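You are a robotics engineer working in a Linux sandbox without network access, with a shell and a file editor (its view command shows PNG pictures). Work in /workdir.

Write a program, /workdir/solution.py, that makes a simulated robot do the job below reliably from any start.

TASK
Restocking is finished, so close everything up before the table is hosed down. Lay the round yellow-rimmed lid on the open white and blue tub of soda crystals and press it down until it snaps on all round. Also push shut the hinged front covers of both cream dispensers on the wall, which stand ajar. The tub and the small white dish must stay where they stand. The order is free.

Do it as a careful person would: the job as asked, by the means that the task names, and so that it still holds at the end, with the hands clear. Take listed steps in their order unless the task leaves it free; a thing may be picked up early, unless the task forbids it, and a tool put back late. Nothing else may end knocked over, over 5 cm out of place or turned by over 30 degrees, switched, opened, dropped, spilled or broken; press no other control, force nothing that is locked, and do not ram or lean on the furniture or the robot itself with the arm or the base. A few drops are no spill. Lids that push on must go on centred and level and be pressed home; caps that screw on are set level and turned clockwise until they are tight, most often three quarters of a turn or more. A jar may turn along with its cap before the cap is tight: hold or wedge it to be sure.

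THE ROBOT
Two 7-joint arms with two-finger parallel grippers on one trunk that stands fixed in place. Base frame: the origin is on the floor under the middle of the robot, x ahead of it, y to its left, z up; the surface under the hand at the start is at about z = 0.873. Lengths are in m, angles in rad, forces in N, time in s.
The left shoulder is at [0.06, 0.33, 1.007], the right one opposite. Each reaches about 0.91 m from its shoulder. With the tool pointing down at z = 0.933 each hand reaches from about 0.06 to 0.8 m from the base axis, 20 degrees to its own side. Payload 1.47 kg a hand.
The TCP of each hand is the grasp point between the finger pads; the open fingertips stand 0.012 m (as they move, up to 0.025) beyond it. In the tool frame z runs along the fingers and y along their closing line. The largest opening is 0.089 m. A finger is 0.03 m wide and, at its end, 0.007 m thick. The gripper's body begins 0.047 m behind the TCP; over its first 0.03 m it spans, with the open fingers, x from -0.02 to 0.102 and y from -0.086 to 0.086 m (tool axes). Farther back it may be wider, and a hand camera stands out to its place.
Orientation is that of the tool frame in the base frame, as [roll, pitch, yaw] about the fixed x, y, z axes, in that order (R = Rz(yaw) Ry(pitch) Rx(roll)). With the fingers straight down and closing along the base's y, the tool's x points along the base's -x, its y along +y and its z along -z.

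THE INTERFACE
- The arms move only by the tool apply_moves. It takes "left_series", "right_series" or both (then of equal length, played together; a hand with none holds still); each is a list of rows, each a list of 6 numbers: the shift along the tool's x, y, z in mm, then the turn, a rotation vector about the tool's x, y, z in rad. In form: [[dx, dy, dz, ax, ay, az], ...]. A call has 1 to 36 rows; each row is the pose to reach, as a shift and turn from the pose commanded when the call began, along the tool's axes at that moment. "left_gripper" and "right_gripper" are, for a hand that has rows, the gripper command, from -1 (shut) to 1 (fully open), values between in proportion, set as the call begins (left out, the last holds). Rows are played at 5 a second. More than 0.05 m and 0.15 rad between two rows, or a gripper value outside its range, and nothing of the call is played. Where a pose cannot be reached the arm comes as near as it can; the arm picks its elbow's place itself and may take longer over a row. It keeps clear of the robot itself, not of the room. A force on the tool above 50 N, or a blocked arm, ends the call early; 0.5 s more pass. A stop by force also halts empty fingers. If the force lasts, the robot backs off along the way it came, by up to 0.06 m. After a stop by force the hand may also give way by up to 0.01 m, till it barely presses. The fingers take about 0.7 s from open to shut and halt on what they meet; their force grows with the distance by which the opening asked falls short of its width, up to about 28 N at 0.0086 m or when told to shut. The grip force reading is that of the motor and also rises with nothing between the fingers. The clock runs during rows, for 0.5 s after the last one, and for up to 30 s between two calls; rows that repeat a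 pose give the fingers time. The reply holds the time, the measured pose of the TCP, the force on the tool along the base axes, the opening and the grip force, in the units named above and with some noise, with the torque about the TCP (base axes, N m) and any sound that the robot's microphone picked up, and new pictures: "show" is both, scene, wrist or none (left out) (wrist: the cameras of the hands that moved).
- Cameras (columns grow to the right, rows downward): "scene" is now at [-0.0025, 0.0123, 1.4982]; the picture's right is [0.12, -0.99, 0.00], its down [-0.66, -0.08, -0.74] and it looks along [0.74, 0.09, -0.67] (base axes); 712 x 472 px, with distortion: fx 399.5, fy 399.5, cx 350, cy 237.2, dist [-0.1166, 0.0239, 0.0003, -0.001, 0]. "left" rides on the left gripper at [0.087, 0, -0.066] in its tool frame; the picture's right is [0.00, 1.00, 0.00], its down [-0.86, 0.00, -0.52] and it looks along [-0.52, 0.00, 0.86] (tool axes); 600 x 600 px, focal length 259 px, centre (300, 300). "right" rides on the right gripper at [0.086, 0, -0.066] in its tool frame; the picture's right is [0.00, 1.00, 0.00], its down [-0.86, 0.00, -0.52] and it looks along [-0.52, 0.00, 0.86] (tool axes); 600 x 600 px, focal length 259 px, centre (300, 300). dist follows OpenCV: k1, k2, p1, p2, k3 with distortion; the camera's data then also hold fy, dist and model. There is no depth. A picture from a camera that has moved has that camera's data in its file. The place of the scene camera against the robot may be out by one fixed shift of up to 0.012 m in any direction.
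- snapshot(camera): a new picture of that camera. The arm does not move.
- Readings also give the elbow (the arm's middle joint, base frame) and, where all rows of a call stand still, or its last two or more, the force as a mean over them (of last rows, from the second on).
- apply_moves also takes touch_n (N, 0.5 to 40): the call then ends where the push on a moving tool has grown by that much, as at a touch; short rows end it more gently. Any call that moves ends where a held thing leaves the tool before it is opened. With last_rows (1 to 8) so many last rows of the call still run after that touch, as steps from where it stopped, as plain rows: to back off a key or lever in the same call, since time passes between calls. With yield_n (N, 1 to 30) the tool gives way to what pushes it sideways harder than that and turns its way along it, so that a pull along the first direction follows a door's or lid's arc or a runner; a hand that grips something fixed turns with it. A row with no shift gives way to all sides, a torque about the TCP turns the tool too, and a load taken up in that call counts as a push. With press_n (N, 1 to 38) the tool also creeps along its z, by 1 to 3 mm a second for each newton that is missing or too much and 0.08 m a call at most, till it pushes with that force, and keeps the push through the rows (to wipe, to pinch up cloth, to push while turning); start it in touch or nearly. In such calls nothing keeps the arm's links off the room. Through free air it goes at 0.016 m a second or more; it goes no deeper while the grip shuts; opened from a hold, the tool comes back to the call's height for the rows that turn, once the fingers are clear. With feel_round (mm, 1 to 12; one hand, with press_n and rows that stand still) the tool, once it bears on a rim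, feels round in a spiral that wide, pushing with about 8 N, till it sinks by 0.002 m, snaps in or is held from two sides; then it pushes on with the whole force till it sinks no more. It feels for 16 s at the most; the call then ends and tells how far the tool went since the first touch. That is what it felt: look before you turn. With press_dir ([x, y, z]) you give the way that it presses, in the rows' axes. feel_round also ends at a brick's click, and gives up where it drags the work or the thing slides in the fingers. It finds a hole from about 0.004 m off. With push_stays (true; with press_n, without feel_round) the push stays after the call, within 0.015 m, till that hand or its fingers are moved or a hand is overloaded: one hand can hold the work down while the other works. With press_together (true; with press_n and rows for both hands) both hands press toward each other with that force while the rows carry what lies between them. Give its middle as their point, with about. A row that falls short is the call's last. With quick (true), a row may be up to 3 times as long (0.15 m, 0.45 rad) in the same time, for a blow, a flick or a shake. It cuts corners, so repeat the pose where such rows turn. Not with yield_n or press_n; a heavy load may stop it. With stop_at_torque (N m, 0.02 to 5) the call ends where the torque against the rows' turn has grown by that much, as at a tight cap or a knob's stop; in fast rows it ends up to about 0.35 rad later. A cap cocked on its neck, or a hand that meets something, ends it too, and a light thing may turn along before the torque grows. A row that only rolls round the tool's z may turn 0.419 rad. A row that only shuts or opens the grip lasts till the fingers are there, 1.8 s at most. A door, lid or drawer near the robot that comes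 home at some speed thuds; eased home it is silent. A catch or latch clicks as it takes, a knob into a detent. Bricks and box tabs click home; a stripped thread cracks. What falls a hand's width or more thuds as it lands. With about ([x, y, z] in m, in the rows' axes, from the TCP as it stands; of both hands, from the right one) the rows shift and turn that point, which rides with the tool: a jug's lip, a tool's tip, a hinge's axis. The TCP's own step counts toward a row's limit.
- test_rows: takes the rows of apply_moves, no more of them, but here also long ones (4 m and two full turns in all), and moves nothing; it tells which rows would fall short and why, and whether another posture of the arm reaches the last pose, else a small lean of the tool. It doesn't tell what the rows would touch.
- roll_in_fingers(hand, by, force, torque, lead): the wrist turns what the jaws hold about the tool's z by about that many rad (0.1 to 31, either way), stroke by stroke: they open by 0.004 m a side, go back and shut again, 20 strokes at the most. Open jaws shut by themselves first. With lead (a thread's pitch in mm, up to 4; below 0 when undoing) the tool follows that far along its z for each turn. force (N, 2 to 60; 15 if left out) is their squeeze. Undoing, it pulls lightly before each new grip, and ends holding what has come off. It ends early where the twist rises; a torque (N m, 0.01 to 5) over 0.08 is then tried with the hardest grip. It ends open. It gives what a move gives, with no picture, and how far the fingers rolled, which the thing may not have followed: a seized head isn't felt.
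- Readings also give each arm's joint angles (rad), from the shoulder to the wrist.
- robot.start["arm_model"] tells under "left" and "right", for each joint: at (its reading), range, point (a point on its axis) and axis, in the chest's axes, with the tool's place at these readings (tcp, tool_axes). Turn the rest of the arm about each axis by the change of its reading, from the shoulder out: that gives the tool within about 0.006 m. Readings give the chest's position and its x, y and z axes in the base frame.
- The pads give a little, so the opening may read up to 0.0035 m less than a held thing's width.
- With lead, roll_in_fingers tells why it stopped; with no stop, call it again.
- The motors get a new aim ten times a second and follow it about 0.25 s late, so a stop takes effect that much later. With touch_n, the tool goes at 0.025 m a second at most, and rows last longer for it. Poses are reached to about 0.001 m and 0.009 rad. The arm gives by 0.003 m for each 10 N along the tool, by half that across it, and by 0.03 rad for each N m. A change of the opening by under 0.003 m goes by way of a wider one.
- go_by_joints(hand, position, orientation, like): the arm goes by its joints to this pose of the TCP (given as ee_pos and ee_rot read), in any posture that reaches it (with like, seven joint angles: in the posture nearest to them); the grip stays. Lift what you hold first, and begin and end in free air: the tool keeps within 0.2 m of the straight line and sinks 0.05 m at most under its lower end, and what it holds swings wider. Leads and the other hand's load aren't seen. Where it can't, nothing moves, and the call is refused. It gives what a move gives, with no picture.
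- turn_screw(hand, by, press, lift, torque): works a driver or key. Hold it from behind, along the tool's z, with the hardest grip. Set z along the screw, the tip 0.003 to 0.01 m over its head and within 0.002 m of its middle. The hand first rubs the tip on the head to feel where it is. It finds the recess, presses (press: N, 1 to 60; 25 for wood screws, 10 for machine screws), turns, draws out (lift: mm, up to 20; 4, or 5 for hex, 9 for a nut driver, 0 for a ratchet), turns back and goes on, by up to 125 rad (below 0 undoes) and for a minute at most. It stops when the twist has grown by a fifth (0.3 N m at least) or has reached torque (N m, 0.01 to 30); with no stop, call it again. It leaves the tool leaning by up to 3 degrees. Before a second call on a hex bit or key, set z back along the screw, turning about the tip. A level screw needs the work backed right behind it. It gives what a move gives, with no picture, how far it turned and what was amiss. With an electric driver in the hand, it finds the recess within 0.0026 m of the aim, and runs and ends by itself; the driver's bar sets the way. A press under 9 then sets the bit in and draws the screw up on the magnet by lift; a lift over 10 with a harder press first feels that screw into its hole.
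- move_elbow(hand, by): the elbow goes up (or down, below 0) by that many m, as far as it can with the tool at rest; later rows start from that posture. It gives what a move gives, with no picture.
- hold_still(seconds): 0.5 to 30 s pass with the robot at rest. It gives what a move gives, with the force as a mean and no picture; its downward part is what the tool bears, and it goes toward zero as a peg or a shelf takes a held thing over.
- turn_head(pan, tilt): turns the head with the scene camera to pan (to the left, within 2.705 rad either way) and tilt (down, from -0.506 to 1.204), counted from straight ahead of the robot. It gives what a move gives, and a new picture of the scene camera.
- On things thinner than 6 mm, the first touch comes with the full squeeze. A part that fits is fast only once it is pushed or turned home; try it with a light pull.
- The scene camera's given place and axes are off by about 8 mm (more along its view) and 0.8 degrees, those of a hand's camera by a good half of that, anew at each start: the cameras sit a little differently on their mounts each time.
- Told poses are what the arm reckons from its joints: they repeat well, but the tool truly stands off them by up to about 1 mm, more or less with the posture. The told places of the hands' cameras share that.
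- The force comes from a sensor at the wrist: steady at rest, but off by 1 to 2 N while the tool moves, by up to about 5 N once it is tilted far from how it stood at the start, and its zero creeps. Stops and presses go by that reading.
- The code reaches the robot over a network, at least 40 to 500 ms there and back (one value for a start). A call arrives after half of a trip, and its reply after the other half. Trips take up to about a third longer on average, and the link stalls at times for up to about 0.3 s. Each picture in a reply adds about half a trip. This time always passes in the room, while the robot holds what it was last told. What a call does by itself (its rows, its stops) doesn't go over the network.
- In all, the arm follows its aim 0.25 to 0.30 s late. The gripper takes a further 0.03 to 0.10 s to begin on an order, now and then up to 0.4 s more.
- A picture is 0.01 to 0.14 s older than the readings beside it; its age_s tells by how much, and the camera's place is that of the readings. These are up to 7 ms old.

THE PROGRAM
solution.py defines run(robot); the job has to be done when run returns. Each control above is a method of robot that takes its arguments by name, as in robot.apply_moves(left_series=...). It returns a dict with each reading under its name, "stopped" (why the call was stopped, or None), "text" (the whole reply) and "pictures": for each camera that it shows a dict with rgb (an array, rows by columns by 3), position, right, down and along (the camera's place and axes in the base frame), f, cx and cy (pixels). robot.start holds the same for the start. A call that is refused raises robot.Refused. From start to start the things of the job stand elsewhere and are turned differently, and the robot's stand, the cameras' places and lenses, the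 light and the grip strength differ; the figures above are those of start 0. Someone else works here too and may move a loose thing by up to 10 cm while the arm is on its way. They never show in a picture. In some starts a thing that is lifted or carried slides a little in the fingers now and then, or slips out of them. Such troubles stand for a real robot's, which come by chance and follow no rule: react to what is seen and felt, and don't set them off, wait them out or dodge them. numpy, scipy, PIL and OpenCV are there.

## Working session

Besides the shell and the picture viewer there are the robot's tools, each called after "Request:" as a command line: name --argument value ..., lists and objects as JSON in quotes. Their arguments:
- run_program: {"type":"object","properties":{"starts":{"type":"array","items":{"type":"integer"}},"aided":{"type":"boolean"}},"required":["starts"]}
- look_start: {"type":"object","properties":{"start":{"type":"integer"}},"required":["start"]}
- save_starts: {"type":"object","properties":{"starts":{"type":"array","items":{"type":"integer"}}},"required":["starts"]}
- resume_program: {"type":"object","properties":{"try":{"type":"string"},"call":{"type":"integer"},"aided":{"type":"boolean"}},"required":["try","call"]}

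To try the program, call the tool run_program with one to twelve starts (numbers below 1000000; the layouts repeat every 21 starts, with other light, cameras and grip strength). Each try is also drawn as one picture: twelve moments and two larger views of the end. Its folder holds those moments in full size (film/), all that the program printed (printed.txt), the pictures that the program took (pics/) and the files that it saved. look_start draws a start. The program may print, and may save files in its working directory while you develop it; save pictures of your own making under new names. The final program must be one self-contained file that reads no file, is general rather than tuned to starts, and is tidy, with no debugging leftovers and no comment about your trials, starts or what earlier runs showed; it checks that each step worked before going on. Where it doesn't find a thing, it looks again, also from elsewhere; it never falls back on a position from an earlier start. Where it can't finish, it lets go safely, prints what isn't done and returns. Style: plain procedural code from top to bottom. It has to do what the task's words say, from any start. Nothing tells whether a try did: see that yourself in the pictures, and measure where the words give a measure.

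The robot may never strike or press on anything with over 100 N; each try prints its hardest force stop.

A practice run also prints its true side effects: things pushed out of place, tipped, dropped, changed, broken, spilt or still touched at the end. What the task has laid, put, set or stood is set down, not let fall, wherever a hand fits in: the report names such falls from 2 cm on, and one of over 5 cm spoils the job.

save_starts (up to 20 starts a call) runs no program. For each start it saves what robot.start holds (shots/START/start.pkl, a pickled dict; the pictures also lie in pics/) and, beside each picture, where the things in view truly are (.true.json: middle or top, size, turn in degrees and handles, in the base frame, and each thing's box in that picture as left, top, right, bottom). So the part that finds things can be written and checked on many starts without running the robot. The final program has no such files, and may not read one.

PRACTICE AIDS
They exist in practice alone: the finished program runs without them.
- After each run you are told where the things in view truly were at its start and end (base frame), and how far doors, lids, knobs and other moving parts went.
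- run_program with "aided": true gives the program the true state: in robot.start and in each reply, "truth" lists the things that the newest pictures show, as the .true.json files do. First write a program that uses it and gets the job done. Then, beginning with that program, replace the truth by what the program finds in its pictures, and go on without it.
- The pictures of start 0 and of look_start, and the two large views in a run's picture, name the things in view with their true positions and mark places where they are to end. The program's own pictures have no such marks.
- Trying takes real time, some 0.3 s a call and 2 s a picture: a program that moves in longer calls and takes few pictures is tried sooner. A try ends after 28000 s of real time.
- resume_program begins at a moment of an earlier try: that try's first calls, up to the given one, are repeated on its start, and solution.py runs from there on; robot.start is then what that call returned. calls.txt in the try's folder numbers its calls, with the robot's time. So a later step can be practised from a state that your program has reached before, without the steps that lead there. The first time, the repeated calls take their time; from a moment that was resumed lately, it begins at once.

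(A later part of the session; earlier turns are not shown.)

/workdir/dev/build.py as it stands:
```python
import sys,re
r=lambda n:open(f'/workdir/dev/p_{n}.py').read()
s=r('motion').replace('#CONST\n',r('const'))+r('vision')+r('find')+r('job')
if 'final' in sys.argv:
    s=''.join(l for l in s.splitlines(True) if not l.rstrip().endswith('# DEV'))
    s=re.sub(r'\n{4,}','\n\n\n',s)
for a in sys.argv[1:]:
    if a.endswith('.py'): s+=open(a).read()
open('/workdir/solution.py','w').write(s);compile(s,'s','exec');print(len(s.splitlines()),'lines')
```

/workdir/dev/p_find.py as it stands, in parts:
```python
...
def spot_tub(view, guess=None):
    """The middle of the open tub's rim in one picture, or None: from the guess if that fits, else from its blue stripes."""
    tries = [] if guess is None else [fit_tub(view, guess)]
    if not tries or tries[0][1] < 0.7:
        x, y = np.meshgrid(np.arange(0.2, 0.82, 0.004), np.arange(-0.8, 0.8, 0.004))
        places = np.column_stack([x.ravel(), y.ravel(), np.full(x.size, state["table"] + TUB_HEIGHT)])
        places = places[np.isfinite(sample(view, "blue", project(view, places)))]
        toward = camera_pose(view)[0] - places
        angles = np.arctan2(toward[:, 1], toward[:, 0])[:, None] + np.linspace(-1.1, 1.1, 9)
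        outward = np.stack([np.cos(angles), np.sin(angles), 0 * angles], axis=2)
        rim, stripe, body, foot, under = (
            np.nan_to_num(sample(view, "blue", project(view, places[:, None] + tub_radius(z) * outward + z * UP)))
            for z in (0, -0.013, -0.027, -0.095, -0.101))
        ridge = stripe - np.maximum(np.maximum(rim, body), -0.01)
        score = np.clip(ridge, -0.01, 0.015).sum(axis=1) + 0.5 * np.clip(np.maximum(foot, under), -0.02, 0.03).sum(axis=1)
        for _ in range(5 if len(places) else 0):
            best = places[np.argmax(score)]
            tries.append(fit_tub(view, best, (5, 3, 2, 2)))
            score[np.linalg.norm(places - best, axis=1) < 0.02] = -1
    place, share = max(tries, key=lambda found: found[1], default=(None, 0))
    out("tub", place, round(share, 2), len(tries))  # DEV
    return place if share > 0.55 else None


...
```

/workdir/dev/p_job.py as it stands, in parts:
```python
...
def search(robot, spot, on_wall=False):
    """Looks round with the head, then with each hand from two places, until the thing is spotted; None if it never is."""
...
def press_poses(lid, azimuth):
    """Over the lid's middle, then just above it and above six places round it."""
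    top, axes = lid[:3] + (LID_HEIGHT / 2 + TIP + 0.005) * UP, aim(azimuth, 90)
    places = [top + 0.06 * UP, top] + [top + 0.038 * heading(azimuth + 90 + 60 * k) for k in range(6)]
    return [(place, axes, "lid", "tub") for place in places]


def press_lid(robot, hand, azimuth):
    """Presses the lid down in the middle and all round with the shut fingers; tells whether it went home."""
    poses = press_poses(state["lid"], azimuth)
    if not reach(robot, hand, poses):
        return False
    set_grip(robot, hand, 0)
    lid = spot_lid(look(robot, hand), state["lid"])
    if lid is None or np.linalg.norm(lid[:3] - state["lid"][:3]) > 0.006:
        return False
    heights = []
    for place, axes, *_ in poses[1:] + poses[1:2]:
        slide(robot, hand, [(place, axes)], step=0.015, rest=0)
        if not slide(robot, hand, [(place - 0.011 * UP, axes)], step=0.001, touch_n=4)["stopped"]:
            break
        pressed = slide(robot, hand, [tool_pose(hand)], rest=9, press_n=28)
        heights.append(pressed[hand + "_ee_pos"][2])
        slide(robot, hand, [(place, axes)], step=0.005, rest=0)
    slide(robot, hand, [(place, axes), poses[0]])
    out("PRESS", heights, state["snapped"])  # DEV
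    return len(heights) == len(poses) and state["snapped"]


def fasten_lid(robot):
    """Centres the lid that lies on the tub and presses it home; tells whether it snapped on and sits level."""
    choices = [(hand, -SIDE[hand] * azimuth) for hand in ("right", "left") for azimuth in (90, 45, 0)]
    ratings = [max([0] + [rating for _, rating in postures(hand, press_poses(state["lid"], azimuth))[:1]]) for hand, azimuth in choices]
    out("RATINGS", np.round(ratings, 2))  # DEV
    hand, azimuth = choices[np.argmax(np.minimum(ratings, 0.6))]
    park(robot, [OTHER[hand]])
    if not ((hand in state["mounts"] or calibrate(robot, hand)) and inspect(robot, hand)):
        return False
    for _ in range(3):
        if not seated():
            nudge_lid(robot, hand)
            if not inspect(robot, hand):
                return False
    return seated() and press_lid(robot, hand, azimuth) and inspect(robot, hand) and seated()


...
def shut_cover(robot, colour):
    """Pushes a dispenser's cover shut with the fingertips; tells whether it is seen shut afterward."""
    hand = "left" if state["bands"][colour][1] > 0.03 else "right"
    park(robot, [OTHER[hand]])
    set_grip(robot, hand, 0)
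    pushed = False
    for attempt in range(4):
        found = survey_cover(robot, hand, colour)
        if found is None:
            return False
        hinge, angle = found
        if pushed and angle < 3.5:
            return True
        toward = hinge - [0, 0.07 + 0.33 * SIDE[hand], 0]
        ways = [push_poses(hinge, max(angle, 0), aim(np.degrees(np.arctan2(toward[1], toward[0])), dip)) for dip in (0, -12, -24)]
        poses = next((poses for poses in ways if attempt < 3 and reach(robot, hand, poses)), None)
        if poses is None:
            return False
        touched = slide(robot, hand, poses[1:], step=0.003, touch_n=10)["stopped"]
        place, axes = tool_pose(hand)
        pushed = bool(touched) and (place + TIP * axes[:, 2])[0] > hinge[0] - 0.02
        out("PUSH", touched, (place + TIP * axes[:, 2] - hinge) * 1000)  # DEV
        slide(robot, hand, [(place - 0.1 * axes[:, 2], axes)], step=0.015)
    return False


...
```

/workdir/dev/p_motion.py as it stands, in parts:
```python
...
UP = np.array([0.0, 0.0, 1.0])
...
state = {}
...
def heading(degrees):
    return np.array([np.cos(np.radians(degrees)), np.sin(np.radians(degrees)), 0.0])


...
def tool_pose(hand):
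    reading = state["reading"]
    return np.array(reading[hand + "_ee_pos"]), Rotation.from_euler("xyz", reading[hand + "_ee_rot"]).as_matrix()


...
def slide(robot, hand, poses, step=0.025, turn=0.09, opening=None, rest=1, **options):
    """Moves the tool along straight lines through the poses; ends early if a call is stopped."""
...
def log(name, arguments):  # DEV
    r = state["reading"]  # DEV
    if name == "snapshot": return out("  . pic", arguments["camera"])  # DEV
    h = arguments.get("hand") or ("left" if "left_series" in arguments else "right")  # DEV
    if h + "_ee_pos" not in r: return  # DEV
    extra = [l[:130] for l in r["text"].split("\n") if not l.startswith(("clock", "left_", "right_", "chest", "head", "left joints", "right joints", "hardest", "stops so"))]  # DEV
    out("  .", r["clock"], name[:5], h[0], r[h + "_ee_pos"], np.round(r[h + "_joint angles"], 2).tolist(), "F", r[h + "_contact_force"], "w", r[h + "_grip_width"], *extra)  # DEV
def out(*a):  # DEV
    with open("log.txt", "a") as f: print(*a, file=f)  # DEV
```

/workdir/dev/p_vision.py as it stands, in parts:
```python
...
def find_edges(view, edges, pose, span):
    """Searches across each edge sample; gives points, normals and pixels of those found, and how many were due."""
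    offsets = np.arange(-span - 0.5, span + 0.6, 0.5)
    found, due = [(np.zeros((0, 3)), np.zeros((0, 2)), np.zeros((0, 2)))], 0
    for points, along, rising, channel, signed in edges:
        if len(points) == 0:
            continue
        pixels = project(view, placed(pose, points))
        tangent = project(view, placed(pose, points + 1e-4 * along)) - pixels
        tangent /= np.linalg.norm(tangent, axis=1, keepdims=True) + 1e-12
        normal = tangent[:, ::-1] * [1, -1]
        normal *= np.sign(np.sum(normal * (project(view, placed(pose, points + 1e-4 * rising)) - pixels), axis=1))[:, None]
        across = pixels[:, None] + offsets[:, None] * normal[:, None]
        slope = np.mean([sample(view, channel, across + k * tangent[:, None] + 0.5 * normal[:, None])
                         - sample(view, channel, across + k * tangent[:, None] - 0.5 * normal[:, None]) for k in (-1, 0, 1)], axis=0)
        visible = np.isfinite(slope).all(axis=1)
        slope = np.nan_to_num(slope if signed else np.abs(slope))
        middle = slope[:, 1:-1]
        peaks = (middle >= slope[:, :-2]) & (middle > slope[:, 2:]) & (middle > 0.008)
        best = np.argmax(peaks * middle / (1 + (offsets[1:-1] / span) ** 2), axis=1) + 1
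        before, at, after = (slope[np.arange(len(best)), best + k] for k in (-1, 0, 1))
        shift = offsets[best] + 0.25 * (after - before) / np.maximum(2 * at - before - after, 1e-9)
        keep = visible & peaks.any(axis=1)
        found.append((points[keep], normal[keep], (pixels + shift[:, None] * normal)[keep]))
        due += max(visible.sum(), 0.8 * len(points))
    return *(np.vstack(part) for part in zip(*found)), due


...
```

```bash
cd /workdir && cat > dev/lg.py <<'EOF'
import sys,re
for l in open(f'/workdir/runs/{sys.argv[1]}/log.txt'):
    l=l.replace('np.float64','').replace('array','').rstrip()
    if l.startswith('  . pic'): continue
    if l.startswith('  .'):
        l=re.sub(r'\] \[[^\]]*\] F','] F',l,1)
        if 'all' not in sys.argv and not re.search('heard|stop|short',l): continue
    print(l[:210])
EOF
python dev/lg.py 010_start100 all | cut -c1-170
```

```text
  . 5.5 apply l [0.2702, 0.4201, 1.2201] F [0.0, -0.3, -0.1] w 0.0888
  . 10.8 apply r [0.2694, -0.42, 1.2199] F [0.1, -0.2, 0.4] w 0.0888
  . 12.2 turn_ r [0.2695, -0.4198, 1.22] F [0.1, -0.2, 0.2] w 0.0888
pairs [((0.0009816952767490652), {'green': ([ 0.8249, -0.1061,  1.2976]), 'blue': ([ 0.8249, -0.2157,  1.3017])})]
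  . 13.7 turn_ r [0.2694, -0.4198, 1.22] F [0.3, -0.1, 0.4] w 0.0888
lid [ 0.3664 -0.3697  0.9259 -0.0191 -0.0157 -0.    ] 1.0 2
  . 15.0 turn_ r [0.2694, -0.4198, 1.22] F [0.2, -0.2, 0.2] w 0.0888
tub [ 0.3979 -0.1734  0.9851] 0.69 5
PLAN ((0.6827898375320876), ('right', 90, 90, 90))
  . 18.1 apply r [0.3673, -0.4089, 1.1164] F [0.0, 0.1, 0.1] w 0.0888
lid [ 0.3707 -0.3441  0.9142 -0.0001  0.0151 -0.    ] 1.0 3
  . 23.1 apply r [0.3302, -0.3456, 1.0342] F [0.1, -0.3, 0.2] w 0.0888
lid [ 0.3763 -0.3509  0.9139 -0.0013 -0.0023 -0.    ] 1.0 5
  . 26.3 apply r [0.2933, -0.4193, 0.9959] F [0.4, -0.3, 1.0] w 0.0888
lid [ 0.3758 -0.3526  0.9145 -0.0072  0.0011 -0.    ] 1.0 1
  . 30.5 go_by r [0.2485, -0.3526, 1.0042] F [0.0, 0.2, 0.1] w 0.0888
lid [ 0.3747 -0.351   0.9181 -0.0049  0.0064 -0.    ] 1.0 1
CAL right [ 0.3701 -0.3503  0.9137] [-0.8909  4.9272  3.3663 -1.1424  0.5517  0.8254] res [ 0.1469  0.1064 -0.2115 -0.0373 -0.069   0.0296 -0.0788 -0.0254  0.3864 -0.0308
  . 35.6 go_by r [0.3702, -0.4598, 1.0414] F [0.3, -0.9, 0.9] w 0.0888
  . 37.9 apply r [0.3702, -0.4596, 1.0417] F [0.3, -0.7, 0.8] w 0.0216
  . 39.0 apply r [0.3702, -0.4596, 1.0417] F [0.1, -0.9, 0.8] w 0.0216
lid [ 0.3704 -0.3505  0.9133 -0.0068 -0.0046 -0.    ] 0.99 1
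  . 42.0 apply r [0.3702, -0.4494, 0.9216] F [0.5, -0.6, 1.1] w 0.0216
lid [ 0.3705 -0.3501  0.9134 -0.0078  0.0006  0.    ] 0.8 1
  . 44.5 apply r [0.3712, -0.4198, 0.9217] F [0.5, -0.8, 0.9] w 0.0216
  . 46.4 apply r [0.3712, -0.4199, 0.9221] F [0.6, -0.9, 2.9] w 0.0132
  . 48.5 apply r [0.3699, -0.4195, 0.9506] F [0.5, -0.9, 1.0] w 0.0097
  . 51.2 apply r [0.3703, -0.4188, 1.032] F [0.7, -1.0, 1.0] w 0.0097
  . 55.3 apply r [0.3979, -0.2384, 1.0419] F [0.3, -1.0, 0.9] w 0.0097
tub [ 0.3987 -0.156   0.9808] 0.63 6
HELD [ 0.3973 -0.1671  1.0307] 8.5 [-0.0005 -0.0015  0.0721] [ 0.0159 -0.9995 -0.0278] [0.68, 0.68, 0.65]
  . 57.5 apply r [0.3991, -0.2206, 1.0384] F [0.5, -1.2, 1.0] w 0.0097
tub [ 0.3987 -0.1555  0.9806] 0.55 6
HELD [ 0.3987 -0.1492  1.0255] 10.1 [-0.0004 -0.0016  0.0725] [ 0.0191 -0.9995 -0.0235] [0.7, 0.7, 0.7]
tub [ 0.3971 -0.1733  0.9862] 0.55 5
  . 60.3 apply r [0.398, -0.2387, 1.0383] F [0.2, -0.6, 0.7] w 0.0097
tub [ 0.3988 -0.1558  0.9811] 0.63 6
HELD [ 0.3976 -0.1674  1.0256] 10.3 [-0.0004 -0.0019  0.0724] [ 0.0236 -0.9995 -0.0217] [0.69, 0.69, 0.69]
  . 62.5 apply r [0.399, -0.2213, 1.0378] F [0.6, -1.1, 0.9] w 0.0097
tub [ 0.3989 -0.1558  0.9809] 0.58 6
HELD [ 0.3986 -0.1502  1.0234] 11.5 [-0.0005  0.0003  0.0726] [-0.0069 -1.      0.003 ] [0.69, 0.75, 0.68]
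  . 66.5 apply r [0.3999, -0.2217, 1.0036] F [0.5, -0.9, 1.2] w 0.0097
  . 67.9 apply r [0.3987, -0.2263, 1.0036] F [0.3, 0.9, 0.9] w 0.0097
  . 69.4 apply r [0.3999, -0.2278, 1.0051] F [0.2, -0.9, 0.8] w 0.0144
  . 72.3 apply r [0.4, -0.2579, 1.0054] F [0.2, -0.6, 0.8] w 0.0144
  . 74.2 apply r [0.3986, -0.3076, 1.1035] F [0.3, -0.9, 1.0] w 0.0144
RATINGS [1.   1.   1.   0.   0.01 0.  ]
  . 76.9 apply r [0.3243, -0.28, 1.0576] F [0.4, -0.1, 1.0] w 0.0144
lid [ 0.3979 -0.1559  0.9804 -0.0058  0.0005 -0.    ] 1.0 1
INSPECT [-0.0982  0.9021 -0.5604] 0.3 [ 0.398  -0.1568  0.9809] 0.78
  . 83.1 apply r [0.3982, -0.1553, 1.0744] F [0.1, 0.3, 0.0] w 0.0144
  . 85.0 apply r [0.3982, -0.1554, 1.0744] F [0.1, 0.2, 0.0] w 0.0
lid [ 0.3975 -0.1557  0.9805 -0.0028 -0.0068 -0.    ] 0.93 1
  . 87.0 apply r [0.3973, -0.1558, 1.0145] F [0.4, 0.4, 0.0] w 0.0
  . 89.3 apply r [0.3978, -0.1566, 1.0093] F [-0.1, 0.0, 0.6] w 0.0 stopped in row 9 (right hand): the force on the tool changed by as much as was asked; the commanded po
  . 92.0 apply r [0.3986, -0.1561, 1.0075] F [-8.4, -2.8, 28.0] w 0.0 heard: snap
  . 93.1 apply r [0.3989, -0.1561, 1.0077] F [-1.2, -1.7, 15.2] w 0.0
  . 94.4 apply r [0.3594, -0.1554, 1.0083] F [2.1, 0.7, 2.7] w 0.0
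  . 95.7 apply r [0.3593, -0.1554, 1.0083] F [0.4, 0.0, 0.6] w 0.0 stopped in row 3 (right hand): the force on the tool changed by as much as was asked; the commanded pos
  . 98.4 apply r [0.3592, -0.1553, 1.0078] F [-7.2, -3.1, 26.7] w 0.0
  . 99.5 apply r [0.3595, -0.1553, 1.0079] F [-2.5, -0.9, 14.9] w 0.0
  . 100.8 apply r [0.3786, -0.1881, 1.0084] F [-0.9, 3.5, 5.3] w 0.0
  . 102.2 apply r [0.3785, -0.1894, 1.0083] F [0.0, 0.4, 1.0] w 0.0 stopped in row 4 (right hand): the force on the tool changed by as much as was asked; the commanded po
  . 104.9 apply r [0.3782, -0.1891, 1.0076] F [-7.8, -1.6, 28.1] w 0.0
  . 106.0 apply r [0.3787, -0.189, 1.0078] F [-7.0, -2.2, 17.8] w 0.0
  . 107.4 apply r [0.4167, -0.1889, 1.008] F [-3.8, -0.1, 6.7] w 0.0
  . 108.9 apply r [0.4167, -0.189, 1.0081] F [-0.1, 0.3, 1.0] w 0.0 stopped in row 4 (right hand): the force on the tool changed by as much as was asked; the commanded po
  . 111.6 apply r [0.4183, -0.1883, 1.0076] F [-7.0, -2.6, 28.0] w 0.0
  . 112.7 apply r [0.4184, -0.1885, 1.0078] F [1.8, 0.7, 16.0] w 0.0
  . 113.9 apply r [0.4329, -0.1592, 1.008] F [-2.2, -4.3, 9.6] w 0.0
  . 115.3 apply r [0.4333, -0.157, 1.0082] F [0.1, 0.2, 0.5] w 0.0 stopped in row 3 (right hand): the force on the tool changed by as much as was asked; the commanded pos
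  . 118.0 apply r [0.4354, -0.1569, 1.0078] F [-6.9, -1.7, 29.6] w 0.0
  . 119.0 apply r [0.4357, -0.1569, 1.008] F [-3.2, -1.6, 19.6] w 0.0
  . 120.3 apply r [0.4169, -0.1247, 1.0079] F [1.5, -2.6, 7.1] w 0.0
  . 121.6 apply r [0.4161, -0.1243, 1.0082] F [0.7, 0.1, 1.1] w 0.0 stopped in row 3 (right hand): the force on the tool changed by as much as was asked; the commanded po
  . 124.3 apply r [0.4161, -0.1241, 1.0078] F [-8.7, -5.4, 28.0] w 0.0
  . 125.4 apply r [0.4163, -0.124, 1.008] F [-5.1, -5.3, 17.6] w 0.0
  . 126.7 apply r [0.3799, -0.1219, 1.0082] F [2.8, 0.9, 4.5] w 0.0
  . 128.1 apply r [0.3796, -0.1219, 1.0082] F [0.2, 0.1, 1.2] w 0.0 stopped in row 4 (right hand): the force on the tool changed by as much as was asked; the commanded po
  . 130.8 apply r [0.3801, -0.1217, 1.0075] F [-8.4, -5.4, 28.3] w 0.0
  . 131.9 apply r [0.3801, -0.1216, 1.0078] F [0.9, 0.7, 13.5] w 0.0
  . 133.2 apply r [0.3957, -0.1554, 1.008] F [-1.7, 2.5, 4.3] w 0.0
  . 134.5 apply r [0.3958, -0.1567, 1.0082] F [0.4, 0.3, 0.9] w 0.0 stopped in row 3 (right hand): the force on the tool changed by as much as was asked; the commanded po
  . 137.2 apply r [0.3956, -0.1567, 1.0075] F [-8.4, -3.2, 29.5] w 0.0
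  . 138.3 apply r [0.3973, -0.1555, 1.0078] F [-6.5, -2.7, 17.5] w 0.0
  . 140.0 apply r [0.3979, -0.1569, 1.0647] F [0.0, 0.4, -0.2] w 0.0
PRESS [1.0075, 1.0078, 1.0076, 1.0076, 1.0078, 1.0078, 1.0075, 1.0075] True
  . 142.2 go_by r [0.3232, -0.2802, 1.058] F [0.4, -0.3, 1.2] w 0.0
lid [ 0.4036 -0.1524  0.9784 -0.0061 -0.     -0.    ] 1.0 1
INSPECT [ 0.0282  1.4266 -2.4847] 0.3 [ 0.4036 -0.1538  0.9809] 0.76
  . 144.2 apply r [0.3233, -0.2802, 1.0581] F [0.4, -0.3, 0.9] w 0.0
  . 149.5 apply r [0.6445, -0.0565, 1.2747] F [-0.6, -0.2, 0.2] w 0.0
band green [([ 0.8688, -0.0922,  1.2742])]
  . 151.3 apply r [0.6888, -0.0421, 1.2495] F [-0.5, -0.1, 0.1] w 0.0
band green [([ 0.8676, -0.0966,  1.2746])]
cover [ 0.8567 -0.0512  1.2508] 38.9 0.85 [(45, 0.83), (39, 0.85), (39, 0.85), (45, 0.85)]
  . 153.6 apply r [0.7506, -0.0801, 1.2513] F [-0.5, -0.4, 0.4] w 0.0
  . 161.7 apply r [0.8335, -0.1261, 1.25] F [-2.3, -0.3, 0.1] w 0.0 heard: thud stopped in row 36 (right hand): the force on the tool changed by as much as was asked; the
PUSH stopped in row 36 (right hand): the force on the tool changed by as much as was asked; the commanded pose now lies on the row's line, as far along as the tool got [ 
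  . 163.9 apply r [0.7368, -0.1498, 1.251] F [0.0, -0.1, 0.6] w 0.0
  . 165.9 apply r [0.6887, -0.0464, 1.2506] F [-0.5, -0.1, 0.3] w 0.0
band green [([ 0.865 , -0.0986,  1.2747])]
cover [ 0.8586 -0.0542  1.2505] -0.1 0.9 [(0, 0.9), (2, 0.88), (2, 0.83), (10, 0.77)]
  . 168.0 apply r [0.6888, -0.0466, 1.2507] F [-0.6, 0.0, 0.1] w 0.0
  . 169.9 apply r [0.6847, -0.1583, 1.2542] F [-0.4, 0.3, 0.1] w 0.0
band blue [([ 0.8648, -0.2003,  1.2748])]
cover [ 0.862  -0.1672  1.2506] 48.2 0.84 [(48, 0.84), (43, 0.62), (48, 0.82), (45, 0.64)]
  . 172.2 apply r [0.7521, -0.1791, 1.251] F [-0.1, 0.0, 0.5] w 0.0
  . 180.1 apply r [0.8321, -0.2381, 1.2495] F [-0.3, -0.1, 0.5] w 0.0
  . 181.5 apply r [0.8335, -0.2385, 1.2517] F [-1.3, 0.1, 0.2] w 0.0 heard: thud stopped in row 4 (right hand): the force on the tool changed by as much as was asked; the
PUSH stopped in row 4 (right hand): the force on the tool changed by as much as was asked; the commanded pose now lies on the row's line, as far along as the tool got [ -
  . 183.8 apply r [0.7346, -0.2502, 1.2512] F [0.4, 0.1, 0.3] w 0.0
  . 185.7 apply r [0.6853, -0.15, 1.251] F [-0.5, 0.1, 0.1] w 0.0
band blue [([ 0.8652, -0.2031,  1.2746]), ([ 0.9272, -0.1547,  1.3288])]
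cover [ 0.8596 -0.1643  1.25  ] 0.5 0.94 [(0, 0.93), (0, 0.94), (2, 0.88), (9, 0.71)]
  . 191.9 apply r [0.2706, -0.421, 1.2181] F [0.2, 0.3, 0.3] w 0.0/workdir/dev/lg.py:6: DeprecationWarning: 'count' is passed as positional argument
  l=re.sub(r'\] \[[^\]]*\] F','] F',l,1)
```

View /workdir/runs/010_start100/film.png

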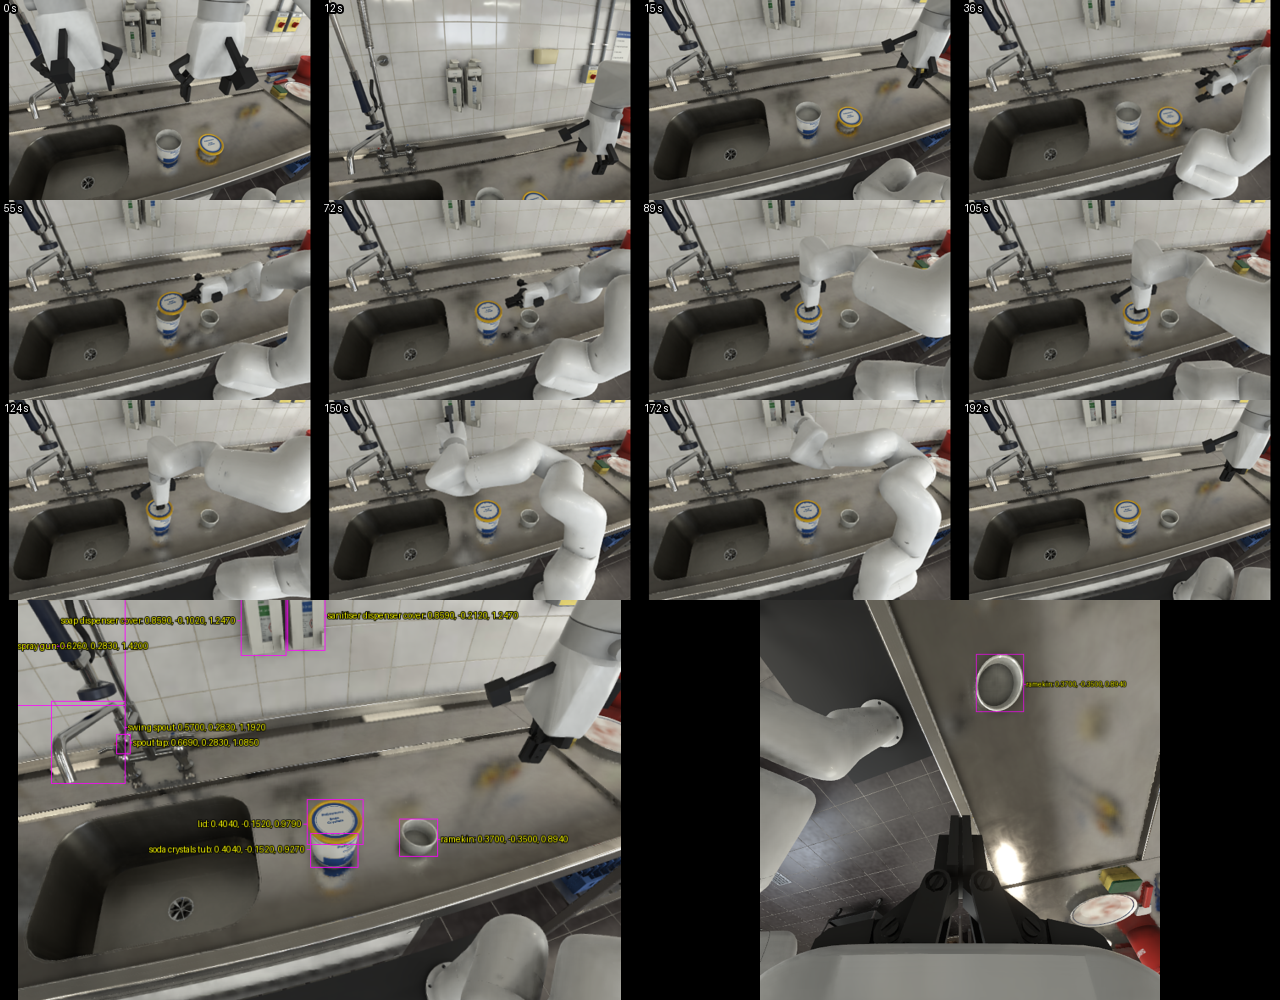

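```bash
cd /workdir && python - <<'EOF'
s=open('/workdir/dev/p_vision.py').read()
s=s.replace("        due += max(visible.sum(), 0.8 * len(points))\n    return *(np.vstack(part) for part in zip(*found)), due","        in_view += visible.sum()\n    return *(np.vstack(part) for part in zip(*found)), max(in_view, 0.7 * sum(len(edge[0]) for edge in edges))")
s=s.replace("found, due = [(np.zeros((0, 3))","found, in_view = [(np.zeros((0, 3))")
open('/workdir/dev/p_vision.py','w').write(s)
s=open('/workdir/dev/p_find.py').read()
s=s.replace("tries[0][1] < 0.7:","tries[0][1] < 0.62:").replace("return place if share > 0.55 else None","return place if share > 0.5 else None")
open('/workdir/dev/p_find.py','w').write(s)
s=open('/workdir/dev/p_job.py').read()
s=s.replace("above six places round it","above four places round it").replace("heading(azimuth + 90 + 60 * k) for k in range(6)","heading(azimuth + 90 * k) for k in range(4)").replace("top + 0.038 *","top + 0.036 *")
a=s.index("    heights = []\n");b=s.index("def fasten_lid")
s=s[:a]+'''    heights = []
    for place, axes, *_ in poses[1:]:
        slide(robot, hand, [(place, axes)], step=0.015, rest=0)
        if not slide(robot, hand, [(place - 0.011 * UP, axes)], step=0.001, touch_n=4)["stopped"]:
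            break
        for force in (26, 36):
            if force == 26 or not state["snapped"]:
                slide(robot, hand, [tool_pose(hand)], rest=9, press_n=force)
        heights.append(tool_pose(hand)[0][2])
        slide(robot, hand, [(tool_pose(hand)[0] + 0.02 * UP, axes)], step=0.005, rest=0)
    slide(robot, hand, [(tool_pose(hand)[0] + 0.05 * UP, axes)])
    out("PRESS", np.array(heights), state["snapped"])  # DEV
    return len(heights) == len(poses) - 1 and state["snapped"] and np.ptp(heights) < 0.0015


'''+s[b:]
s=s.replace('> hinge[0] - 0.02','> hinge[0] - 0.012').replace('out("PUSH", touched,','out("PUSH", bool(touched),')
open('/workdir/dev/p_job.py','w').write(s)
s=open('/workdir/dev/lg.py').read()
s=s.replace("l,1)","l,count=1)").replace("    print(l[:210])","    l=re.sub(r'stopped in row (\\d+) \\(\\w+ hand\\): the force on the tool changed by as much.*',r'touch \\1',l)\n    print(l[:210])")
open('/workdir/dev/lg.py','w').write(s)
EOF
python dev/build.py
```

```text
936 lines
```

Request:
run_program --starts '[105,107,108,109,110,111]'

```text
start 105: the program ran to its end; ended at 187 s after 89 calls; force stops 0; side effects: none; picture: runs/011_start105/film.png
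truly, at the start (base frame, m): sanitiser dispenser cover middle [0.825, 0.302, 1.247], turned to 45.0 degrees (shut 0.0, open 110.0); soda crystals tub middle [0.571, 0.32, 0.927], turned 66.0 degrees; soap dispenser cover middle [0.825, 0.412, 1.247], turned to 45.0 degrees (shut 0.0, open 110.0); lid middle [0.37, 0.15, 0.914], turned -90.0 degrees
truly, at the end (base frame, m): sanitiser dispenser cover middle [0.859, 0.288, 1.247], turned to -0.0 degrees (shut 0.0, open 110.0); soda crystals tub middle [0.572, 0.319, 0.927], turned 66.0 degrees; soap dispenser cover middle [0.859, 0.398, 1.247], turned to -0.0 degrees (shut 0.0, open 110.0); lid middle [0.572, 0.319, 0.979], turned -89.0 degrees; ramekin middle [0.37, 0.15, 0.894], turned -90.0 degrees
truly, parts that move: sanitiser dispenser cover turns from 0 (shut) to 110 (open) degrees: 45 at the start, -0 to 45 on the way, -0 at the end; soap dispenser cover turns from 0 (shut) to 110 (open) degrees: 45 at the start, -0 to 45 on the way, -0 at the end; swing spout turns from -50 (shut) to 50 (open) degrees: 0 at the start, 0 to 0 on the way, 0 at the end; spout tap turns from 0 (shut) to 90 (open) degrees: 0 at the start, 0 to 0 on the way, 0 at the end; cold supply tap turns from 0 (shut) to 90 (open) degrees: 0 at the start, 0 to 0 on the way, 0 at the end; spray trigger turns from 0 (shut) to 22 (open) degrees: -0 at the start, -0 to -0 on the way, -0 at the end; spray gun turns from 0 (shut) to 24 (open) degrees: -0 at the start, -0 to -0 on the way, -0 at the end; soap dispenser lever turns from 0 (shut) to 14 (open) degrees: -0 at the start, -0 to -0 on the way, -0 at the end
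The lid is snapped on and both covers are shut.

start 107: the program ran to its end; ended at 246 s after 103 calls; force stops 0; side effects: none; picture: runs/011_start107/film.png
truly, at the start (base frame, m): sanitiser dispenser cover middle [0.825, 0.352, 1.247], turned to 45.0 degrees (shut 0.0, open 110.0); soda crystals tub middle [0.524, 0.42, 0.927], turned 7.0 degrees; soap dispenser cover middle [0.825, 0.462, 1.247], turned to 45.0 degrees (shut 0.0, open 110.0); lid middle [0.37, 0.2, 0.914], turned -90.0 degrees
truly, at the end (base frame, m): sanitiser dispenser cover middle [0.859, 0.338, 1.247], turned to -0.0 degrees (shut 0.0, open 110.0); soda crystals tub middle [0.53, 0.413, 0.927], turned 7.0 degrees; soap dispenser cover middle [0.859, 0.448, 1.247], turned to -0.0 degrees (shut 0.0, open 110.0); lid middle [0.53, 0.413, 0.979], turned -91.0 degrees; ramekin middle [0.37, 0.199, 0.894], turned -90.0 degrees
truly, parts that move: sanitiser dispenser cover turns from 0 (shut) to 110 (open) degrees: 45 at the start, -0 to 45 on the way, -0 at the end; soap dispenser cover turns from 0 (shut) to 110 (open) degrees: 45 at the start, -0 to 45 on the way, -0 at the end; swing spout turns from -50 (shut) to 50 (open) degrees: 0 at the start, 0 to 0 on the way, 0 at the end; spout tap turns from 0 (shut) to 90 (open) degrees: 0 at the start, 0 to 0 on the way, 0 at the end; cold supply tap turns from 0 (shut) to 90 (open) degrees: 0 at the start, 0 to 0 on the way, 0 at the end; spray trigger turns from 0 (shut) to 22 (open) degrees: -0 at the start, -0 to -0 on the way, -0 at the end; spray gun turns from 0 (shut) to 24 (open) degrees: -0 at the start, -0 to -0 on the way, -0 at the end; soap dispenser lever turns from 0 (shut) to 14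 (open) degrees: -0 at the start, -0 to -0 on the way, -0 at the end
solution.py:911: UserWarning: Gimbal lock detected. Setting third angle to zero since it is not possible to uniquely determine all angles.
  poses = next((poses for poses in ways if attempt < 3 and reach(robot, hand, poses)), None)
The lid is snapped on and both covers are shut.

start 108: the program ran to its end; ended at 222 s after 91 calls; force stops 0; side effects: none; picture: runs/011_start108/film.png
truly, at the start (base frame, m): sanitiser dispenser cover middle [0.825, 0.352, 1.247], turned to 45.0 degrees (shut 0.0, open 110.0); soda crystals tub middle [0.511, 0.409, 0.927], turned -86.0 degrees; soap dispenser cover middle [0.825, 0.462, 1.247], turned to 45.0 degrees (shut 0.0, open 110.0); lid middle [0.37, 0.2, 0.914], turned -90.0 degrees; ramekin middle [0.37, 0.2, 0.894], turned -90.0 degrees
truly, at the end (base frame, m): sanitiser dispenser cover middle [0.859, 0.338, 1.247], turned to -0.0 degrees (shut 0.0, open 110.0); soda crystals tub middle [0.513, 0.409, 0.927], turned -86.0 degrees; soap dispenser cover middle [0.859, 0.448, 1.247], turned to -0.0 degrees (shut 0.0, open 110.0); lid middle [0.513, 0.409, 0.979], turned -104.0 degrees; ramekin middle [0.37, 0.2, 0.894], turned -90.0 degrees
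truly, parts that move: sanitiser dispenser cover turns from 0 (shut) to 110 (open) degrees: 45 at the start, 0 to 45 on the way, -0 at the end; soap dispenser cover turns from 0 (shut) to 110 (open) degrees: 45 at the start, -0 to 45 on the way, -0 at the end; swing spout turns from -50 (shut) to 50 (open) degrees: 0 at the start, 0 to 0 on the way, 0 at the end; spout tap turns from 0 (shut) to 90 (open) degrees: 0 at the start, 0 to 0 on the way, 0 at the end; cold supply tap turns from 0 (shut) to 90 (open) degrees: 0 at the start, 0 to 0 on the way, 0 at the end; soap dispenser lever turns from 0 (shut) to 14 (open) degrees: -0 at the start, -0 to -0 on the way, -0 at the end; sanitiser dispenser lever turns from 0 (shut) to 14 (open) degrees: -0 at the start, -0 to -0 on the way, -0 at the end; spray trigger turns from 0 (shut) to 22 (open) degrees: -0 at the start, -0 to -0 on the way, -0 at the end
solution.py:911: UserWarning: Gimbal lock detected. Setting third angle to zero since it is not possible to uniquely determine all angles.
  poses = next((poses for poses in ways if attempt < 3 and reach(robot, hand, poses)), None)
The lid is snapped on and both covers are shut.

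start 109: the program ran to its end; ended at 190 s after 88 calls; force stops 0; side effects: none; picture: runs/011_start109/film.png
truly, at the start (base frame, m): sanitiser dispenser cover middle [0.825, 0.302, 1.247], turned to 45.0 degrees (shut 0.0, open 110.0); soda crystals tub middle [0.329, 0.446, 0.927], turned 170.0 degrees; soap dispenser cover middle [0.825, 0.412, 1.247], turned to 45.0 degrees (shut 0.0, open 110.0)
truly, at the end (base frame, m): sanitiser dispenser cover middle [0.859, 0.288, 1.247], turned to -0.0 degrees (shut 0.0, open 110.0); soda crystals tub middle [0.331, 0.447, 0.927], turned 170.0 degrees; soap dispenser cover middle [0.859, 0.398, 1.247], turned to -0.0 degrees (shut 0.0, open 110.0); hand soap bottle middle [0.903, 0.402, 1.259], turned -90.0 degrees; hand gel bottle middle [0.903, 0.292, 1.259], turned -90.0 degrees; soap dispenser lever middle [0.886, 0.402, 1.43], turned to -0.0 degrees (shut 0.0, open 14.0); sanitiser dispenser lever middle [0.886, 0.292, 1.43], turned to -0.0 degrees (shut 0.0, open 14.0); spray trigger middle [0.726, 0.783, 1.323], turned to -0.0 degrees (shut 0.0, open 22.0)
truly, parts that move: sanitiser dispenser cover turns from 0 (shut) to 110 (open) degrees: 45 at the start, -0 to 45 on the way, -0 at the end; soap dispenser cover turns from 0 (shut) to 110 (open) degrees: 45 at the start, -0 to 45 on the way, -0 at the end; swing spout turns from -50 (shut) to 50 (open) degrees: 0 at the start, 0 to 0 on the way, 0 at the end; spout tap turns from 0 (shut) to 90 (open) degrees: 0 at the start, 0 to 0 on the way, 0 at the end; spray trigger turns from 0 (shut) to 22 (open) degrees: -0 at the start, -0 to -0 on the way, -0 at the end; spray gun turns from 0 (shut) to 24 (open) degrees: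 -0 at the start, -0 to -0 on the way, -0 at the end; cold supply tap turns from 0 (shut) to 90 (open) degrees: 0 at the start, 0 to 0 on the way, 0 at the end; soap dispenser lever turns from 0 (shut) to 14 (open) degrees: -0 at the start, -0 to -0 on the way, -0 at the end
solution.py:911: UserWarning: Gimbal lock detected. Setting third angle to zero since it is not possible to uniquely determine all angles.
  poses = next((poses for poses in ways if attempt < 3 and reach(robot, hand, poses)), None)
The lid is snapped on and both covers are shut.

start 110: the program ran to its end; ended at 181 s after 80 calls; force stops 0; side effects: none; picture: runs/011_start110/film.png
truly, at the start (base frame, m): sanitiser dispenser cover middle [0.825, -0.198, 1.247], turned to 45.0 degrees (shut 0.0, open 110.0); soda crystals tub middle [0.407, -0.045, 0.927], turned -1.0 degrees; soap dispenser cover middle [0.825, -0.088, 1.247], turned to 45.0 degrees (shut 0.0, open 110.0); swing spout middle [0.57, 0.283, 1.192], turned to 0.0 degrees (shut -50.0, open 50.0); spray gun middle [0.626, 0.283, 1.42], turned to -0.0 degrees (shut 0.0, open 24.0); lid middle [0.37, -0.35, 0.914], turned -90.0 degrees
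truly, at the end (base frame, m): sanitiser dispenser cover middle [0.859, -0.212, 1.247], turned to -0.0 degrees (shut 0.0, open 110.0); soda crystals tub middle [0.409, -0.043, 0.927], turned -1.0 degrees; soap dispenser cover middle [0.859, -0.102, 1.247], turned to -0.0 degrees (shut 0.0, open 110.0); swing spout middle [0.57, 0.283, 1.192], turned to 0.0 degrees (shut -50.0, open 50.0); ramekin middle [0.37, -0.35, 0.894], turned -90.0 degrees; spray gun middle [0.626, 0.283, 1.42], turned to -0.0 degrees (shut 0.0, open 24.0); spout tap middle [0.669, 0.283, 1.085], turned to 0.0 degrees (shut 0.0, open 90.0)
truly, parts that move: sanitiser dispenser cover turns from 0 (shut) to 110 (open) degrees: 45 at the start, -0 to 45 on the way, -0 at the end; soap dispenser cover turns from 0 (shut) to 110 (open) degrees: 45 at the start, -0 to 45 on the way, -0 at the end; swing spout turns from -50 (shut) to 50 (open) degrees: 0 at the start, 0 to 0 on the way, 0 at the end; spray gun turns from 0 (shut) to 24 (open) degrees: -0 at the start, -0 to -0 on the way, -0 at the end; spout tap turns from 0 (shut) to 90 (open) degrees: 0 at the start, 0 to 0 on the way, 0 at the end; cold supply tap turns from 0 (shut) to 90 (open) degrees: 0 at the start, 0 to 0 on the way, 0 at the end; spray trigger turns from 0 (shut) to 22 (open) degrees: -0 at the start, -0 to -0 on the way, -0 at the end; soap dispenser lever turns from 0 (shut) to 14 (open) degrees: -0 at the start, -0 to -0 on the way, -0 at the end
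The lid is snapped on and both covers are shut.

start 111: the program ran to its end; ended at 198 s after 87 calls; force stops 0; side effects: none; picture: runs/011_start111/film.png
truly, at the start (base frame, m): sanitiser dispenser cover middle [0.825, 0.302, 1.247], turned to 45.0 degrees (shut 0.0, open 110.0); soda crystals tub middle [0.419, 0.38, 0.927], turned -158.0 degrees; soap dispenser cover middle [0.825, 0.412, 1.247], turned to 45.0 degrees (shut 0.0, open 110.0); lid middle [0.37, 0.15, 0.914], turned -90.0 degrees
truly, at the end (base frame, m): sanitiser dispenser cover middle [0.859, 0.288, 1.247], turned to -0.0 degrees (shut 0.0, open 110.0); soda crystals tub middle [0.422, 0.38, 0.927], turned -158.0 degrees; soap dispenser cover middle [0.859, 0.398, 1.247], turned to -0.0 degrees (shut 0.0, open 110.0); hand soap bottle middle [0.903, 0.402, 1.259], turned -90.0 degrees; hand gel bottle middle [0.903, 0.292, 1.259], turned -90.0 degrees; soap dispenser lever middle [0.886, 0.402, 1.43], turned to -0.0 degrees (shut 0.0, open 14.0); sanitiser dispenser lever middle [0.886, 0.292, 1.43], turned to -0.0 degrees (shut 0.0, open 14.0); spray trigger middle [0.727, 0.783, 1.323], turned to -0.0 degrees (shut 0.0, open 22.0)
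truly, parts that move: sanitiser dispenser cover turns from 0 (shut) to 110 (open) degrees: 45 at the start, -0 to 45 on the way, -0 at the end; soap dispenser cover turns from 0 (shut) to 110 (open) degrees: 45 at the start, -0 to 45 on the way, -0 at the end; swing spout turns from -50 (shut) to 50 (open) degrees: 0 at the start, 0 to 0 on the way, 0 at the end; spout tap turns from 0 (shut) to 90 (open) degrees: 0 at the start, 0 to 0 on the way, 0 at the end; spray trigger turns from 0 (shut) to 22 (open) degrees: -0 at the start, -0 to -0 on the way, -0 at the end; spray gun turns from 0 (shut) to 24 (open) degrees: -0 at the start, -0 to -0 on the way, -0 at the end; cold supply tap turns from 0 (shut) to 90 (open) degrees: 0 at the start, 0 to 0 on the way, 0 at the end; soap dispenser lever turns from 0 (shut) to 14 (open) degrees: -0 at the start, -0 to -0 on the way, -0 at the end
solution.py:911: UserWarning: Gimbal lock detected. Setting third angle to zero since it is not possible to uniquely determine all angles.
  poses = next((poses for poses in ways if attempt < 3 and reach(robot, hand, poses)), None)
The lid is snapped on and both covers are shut.
```

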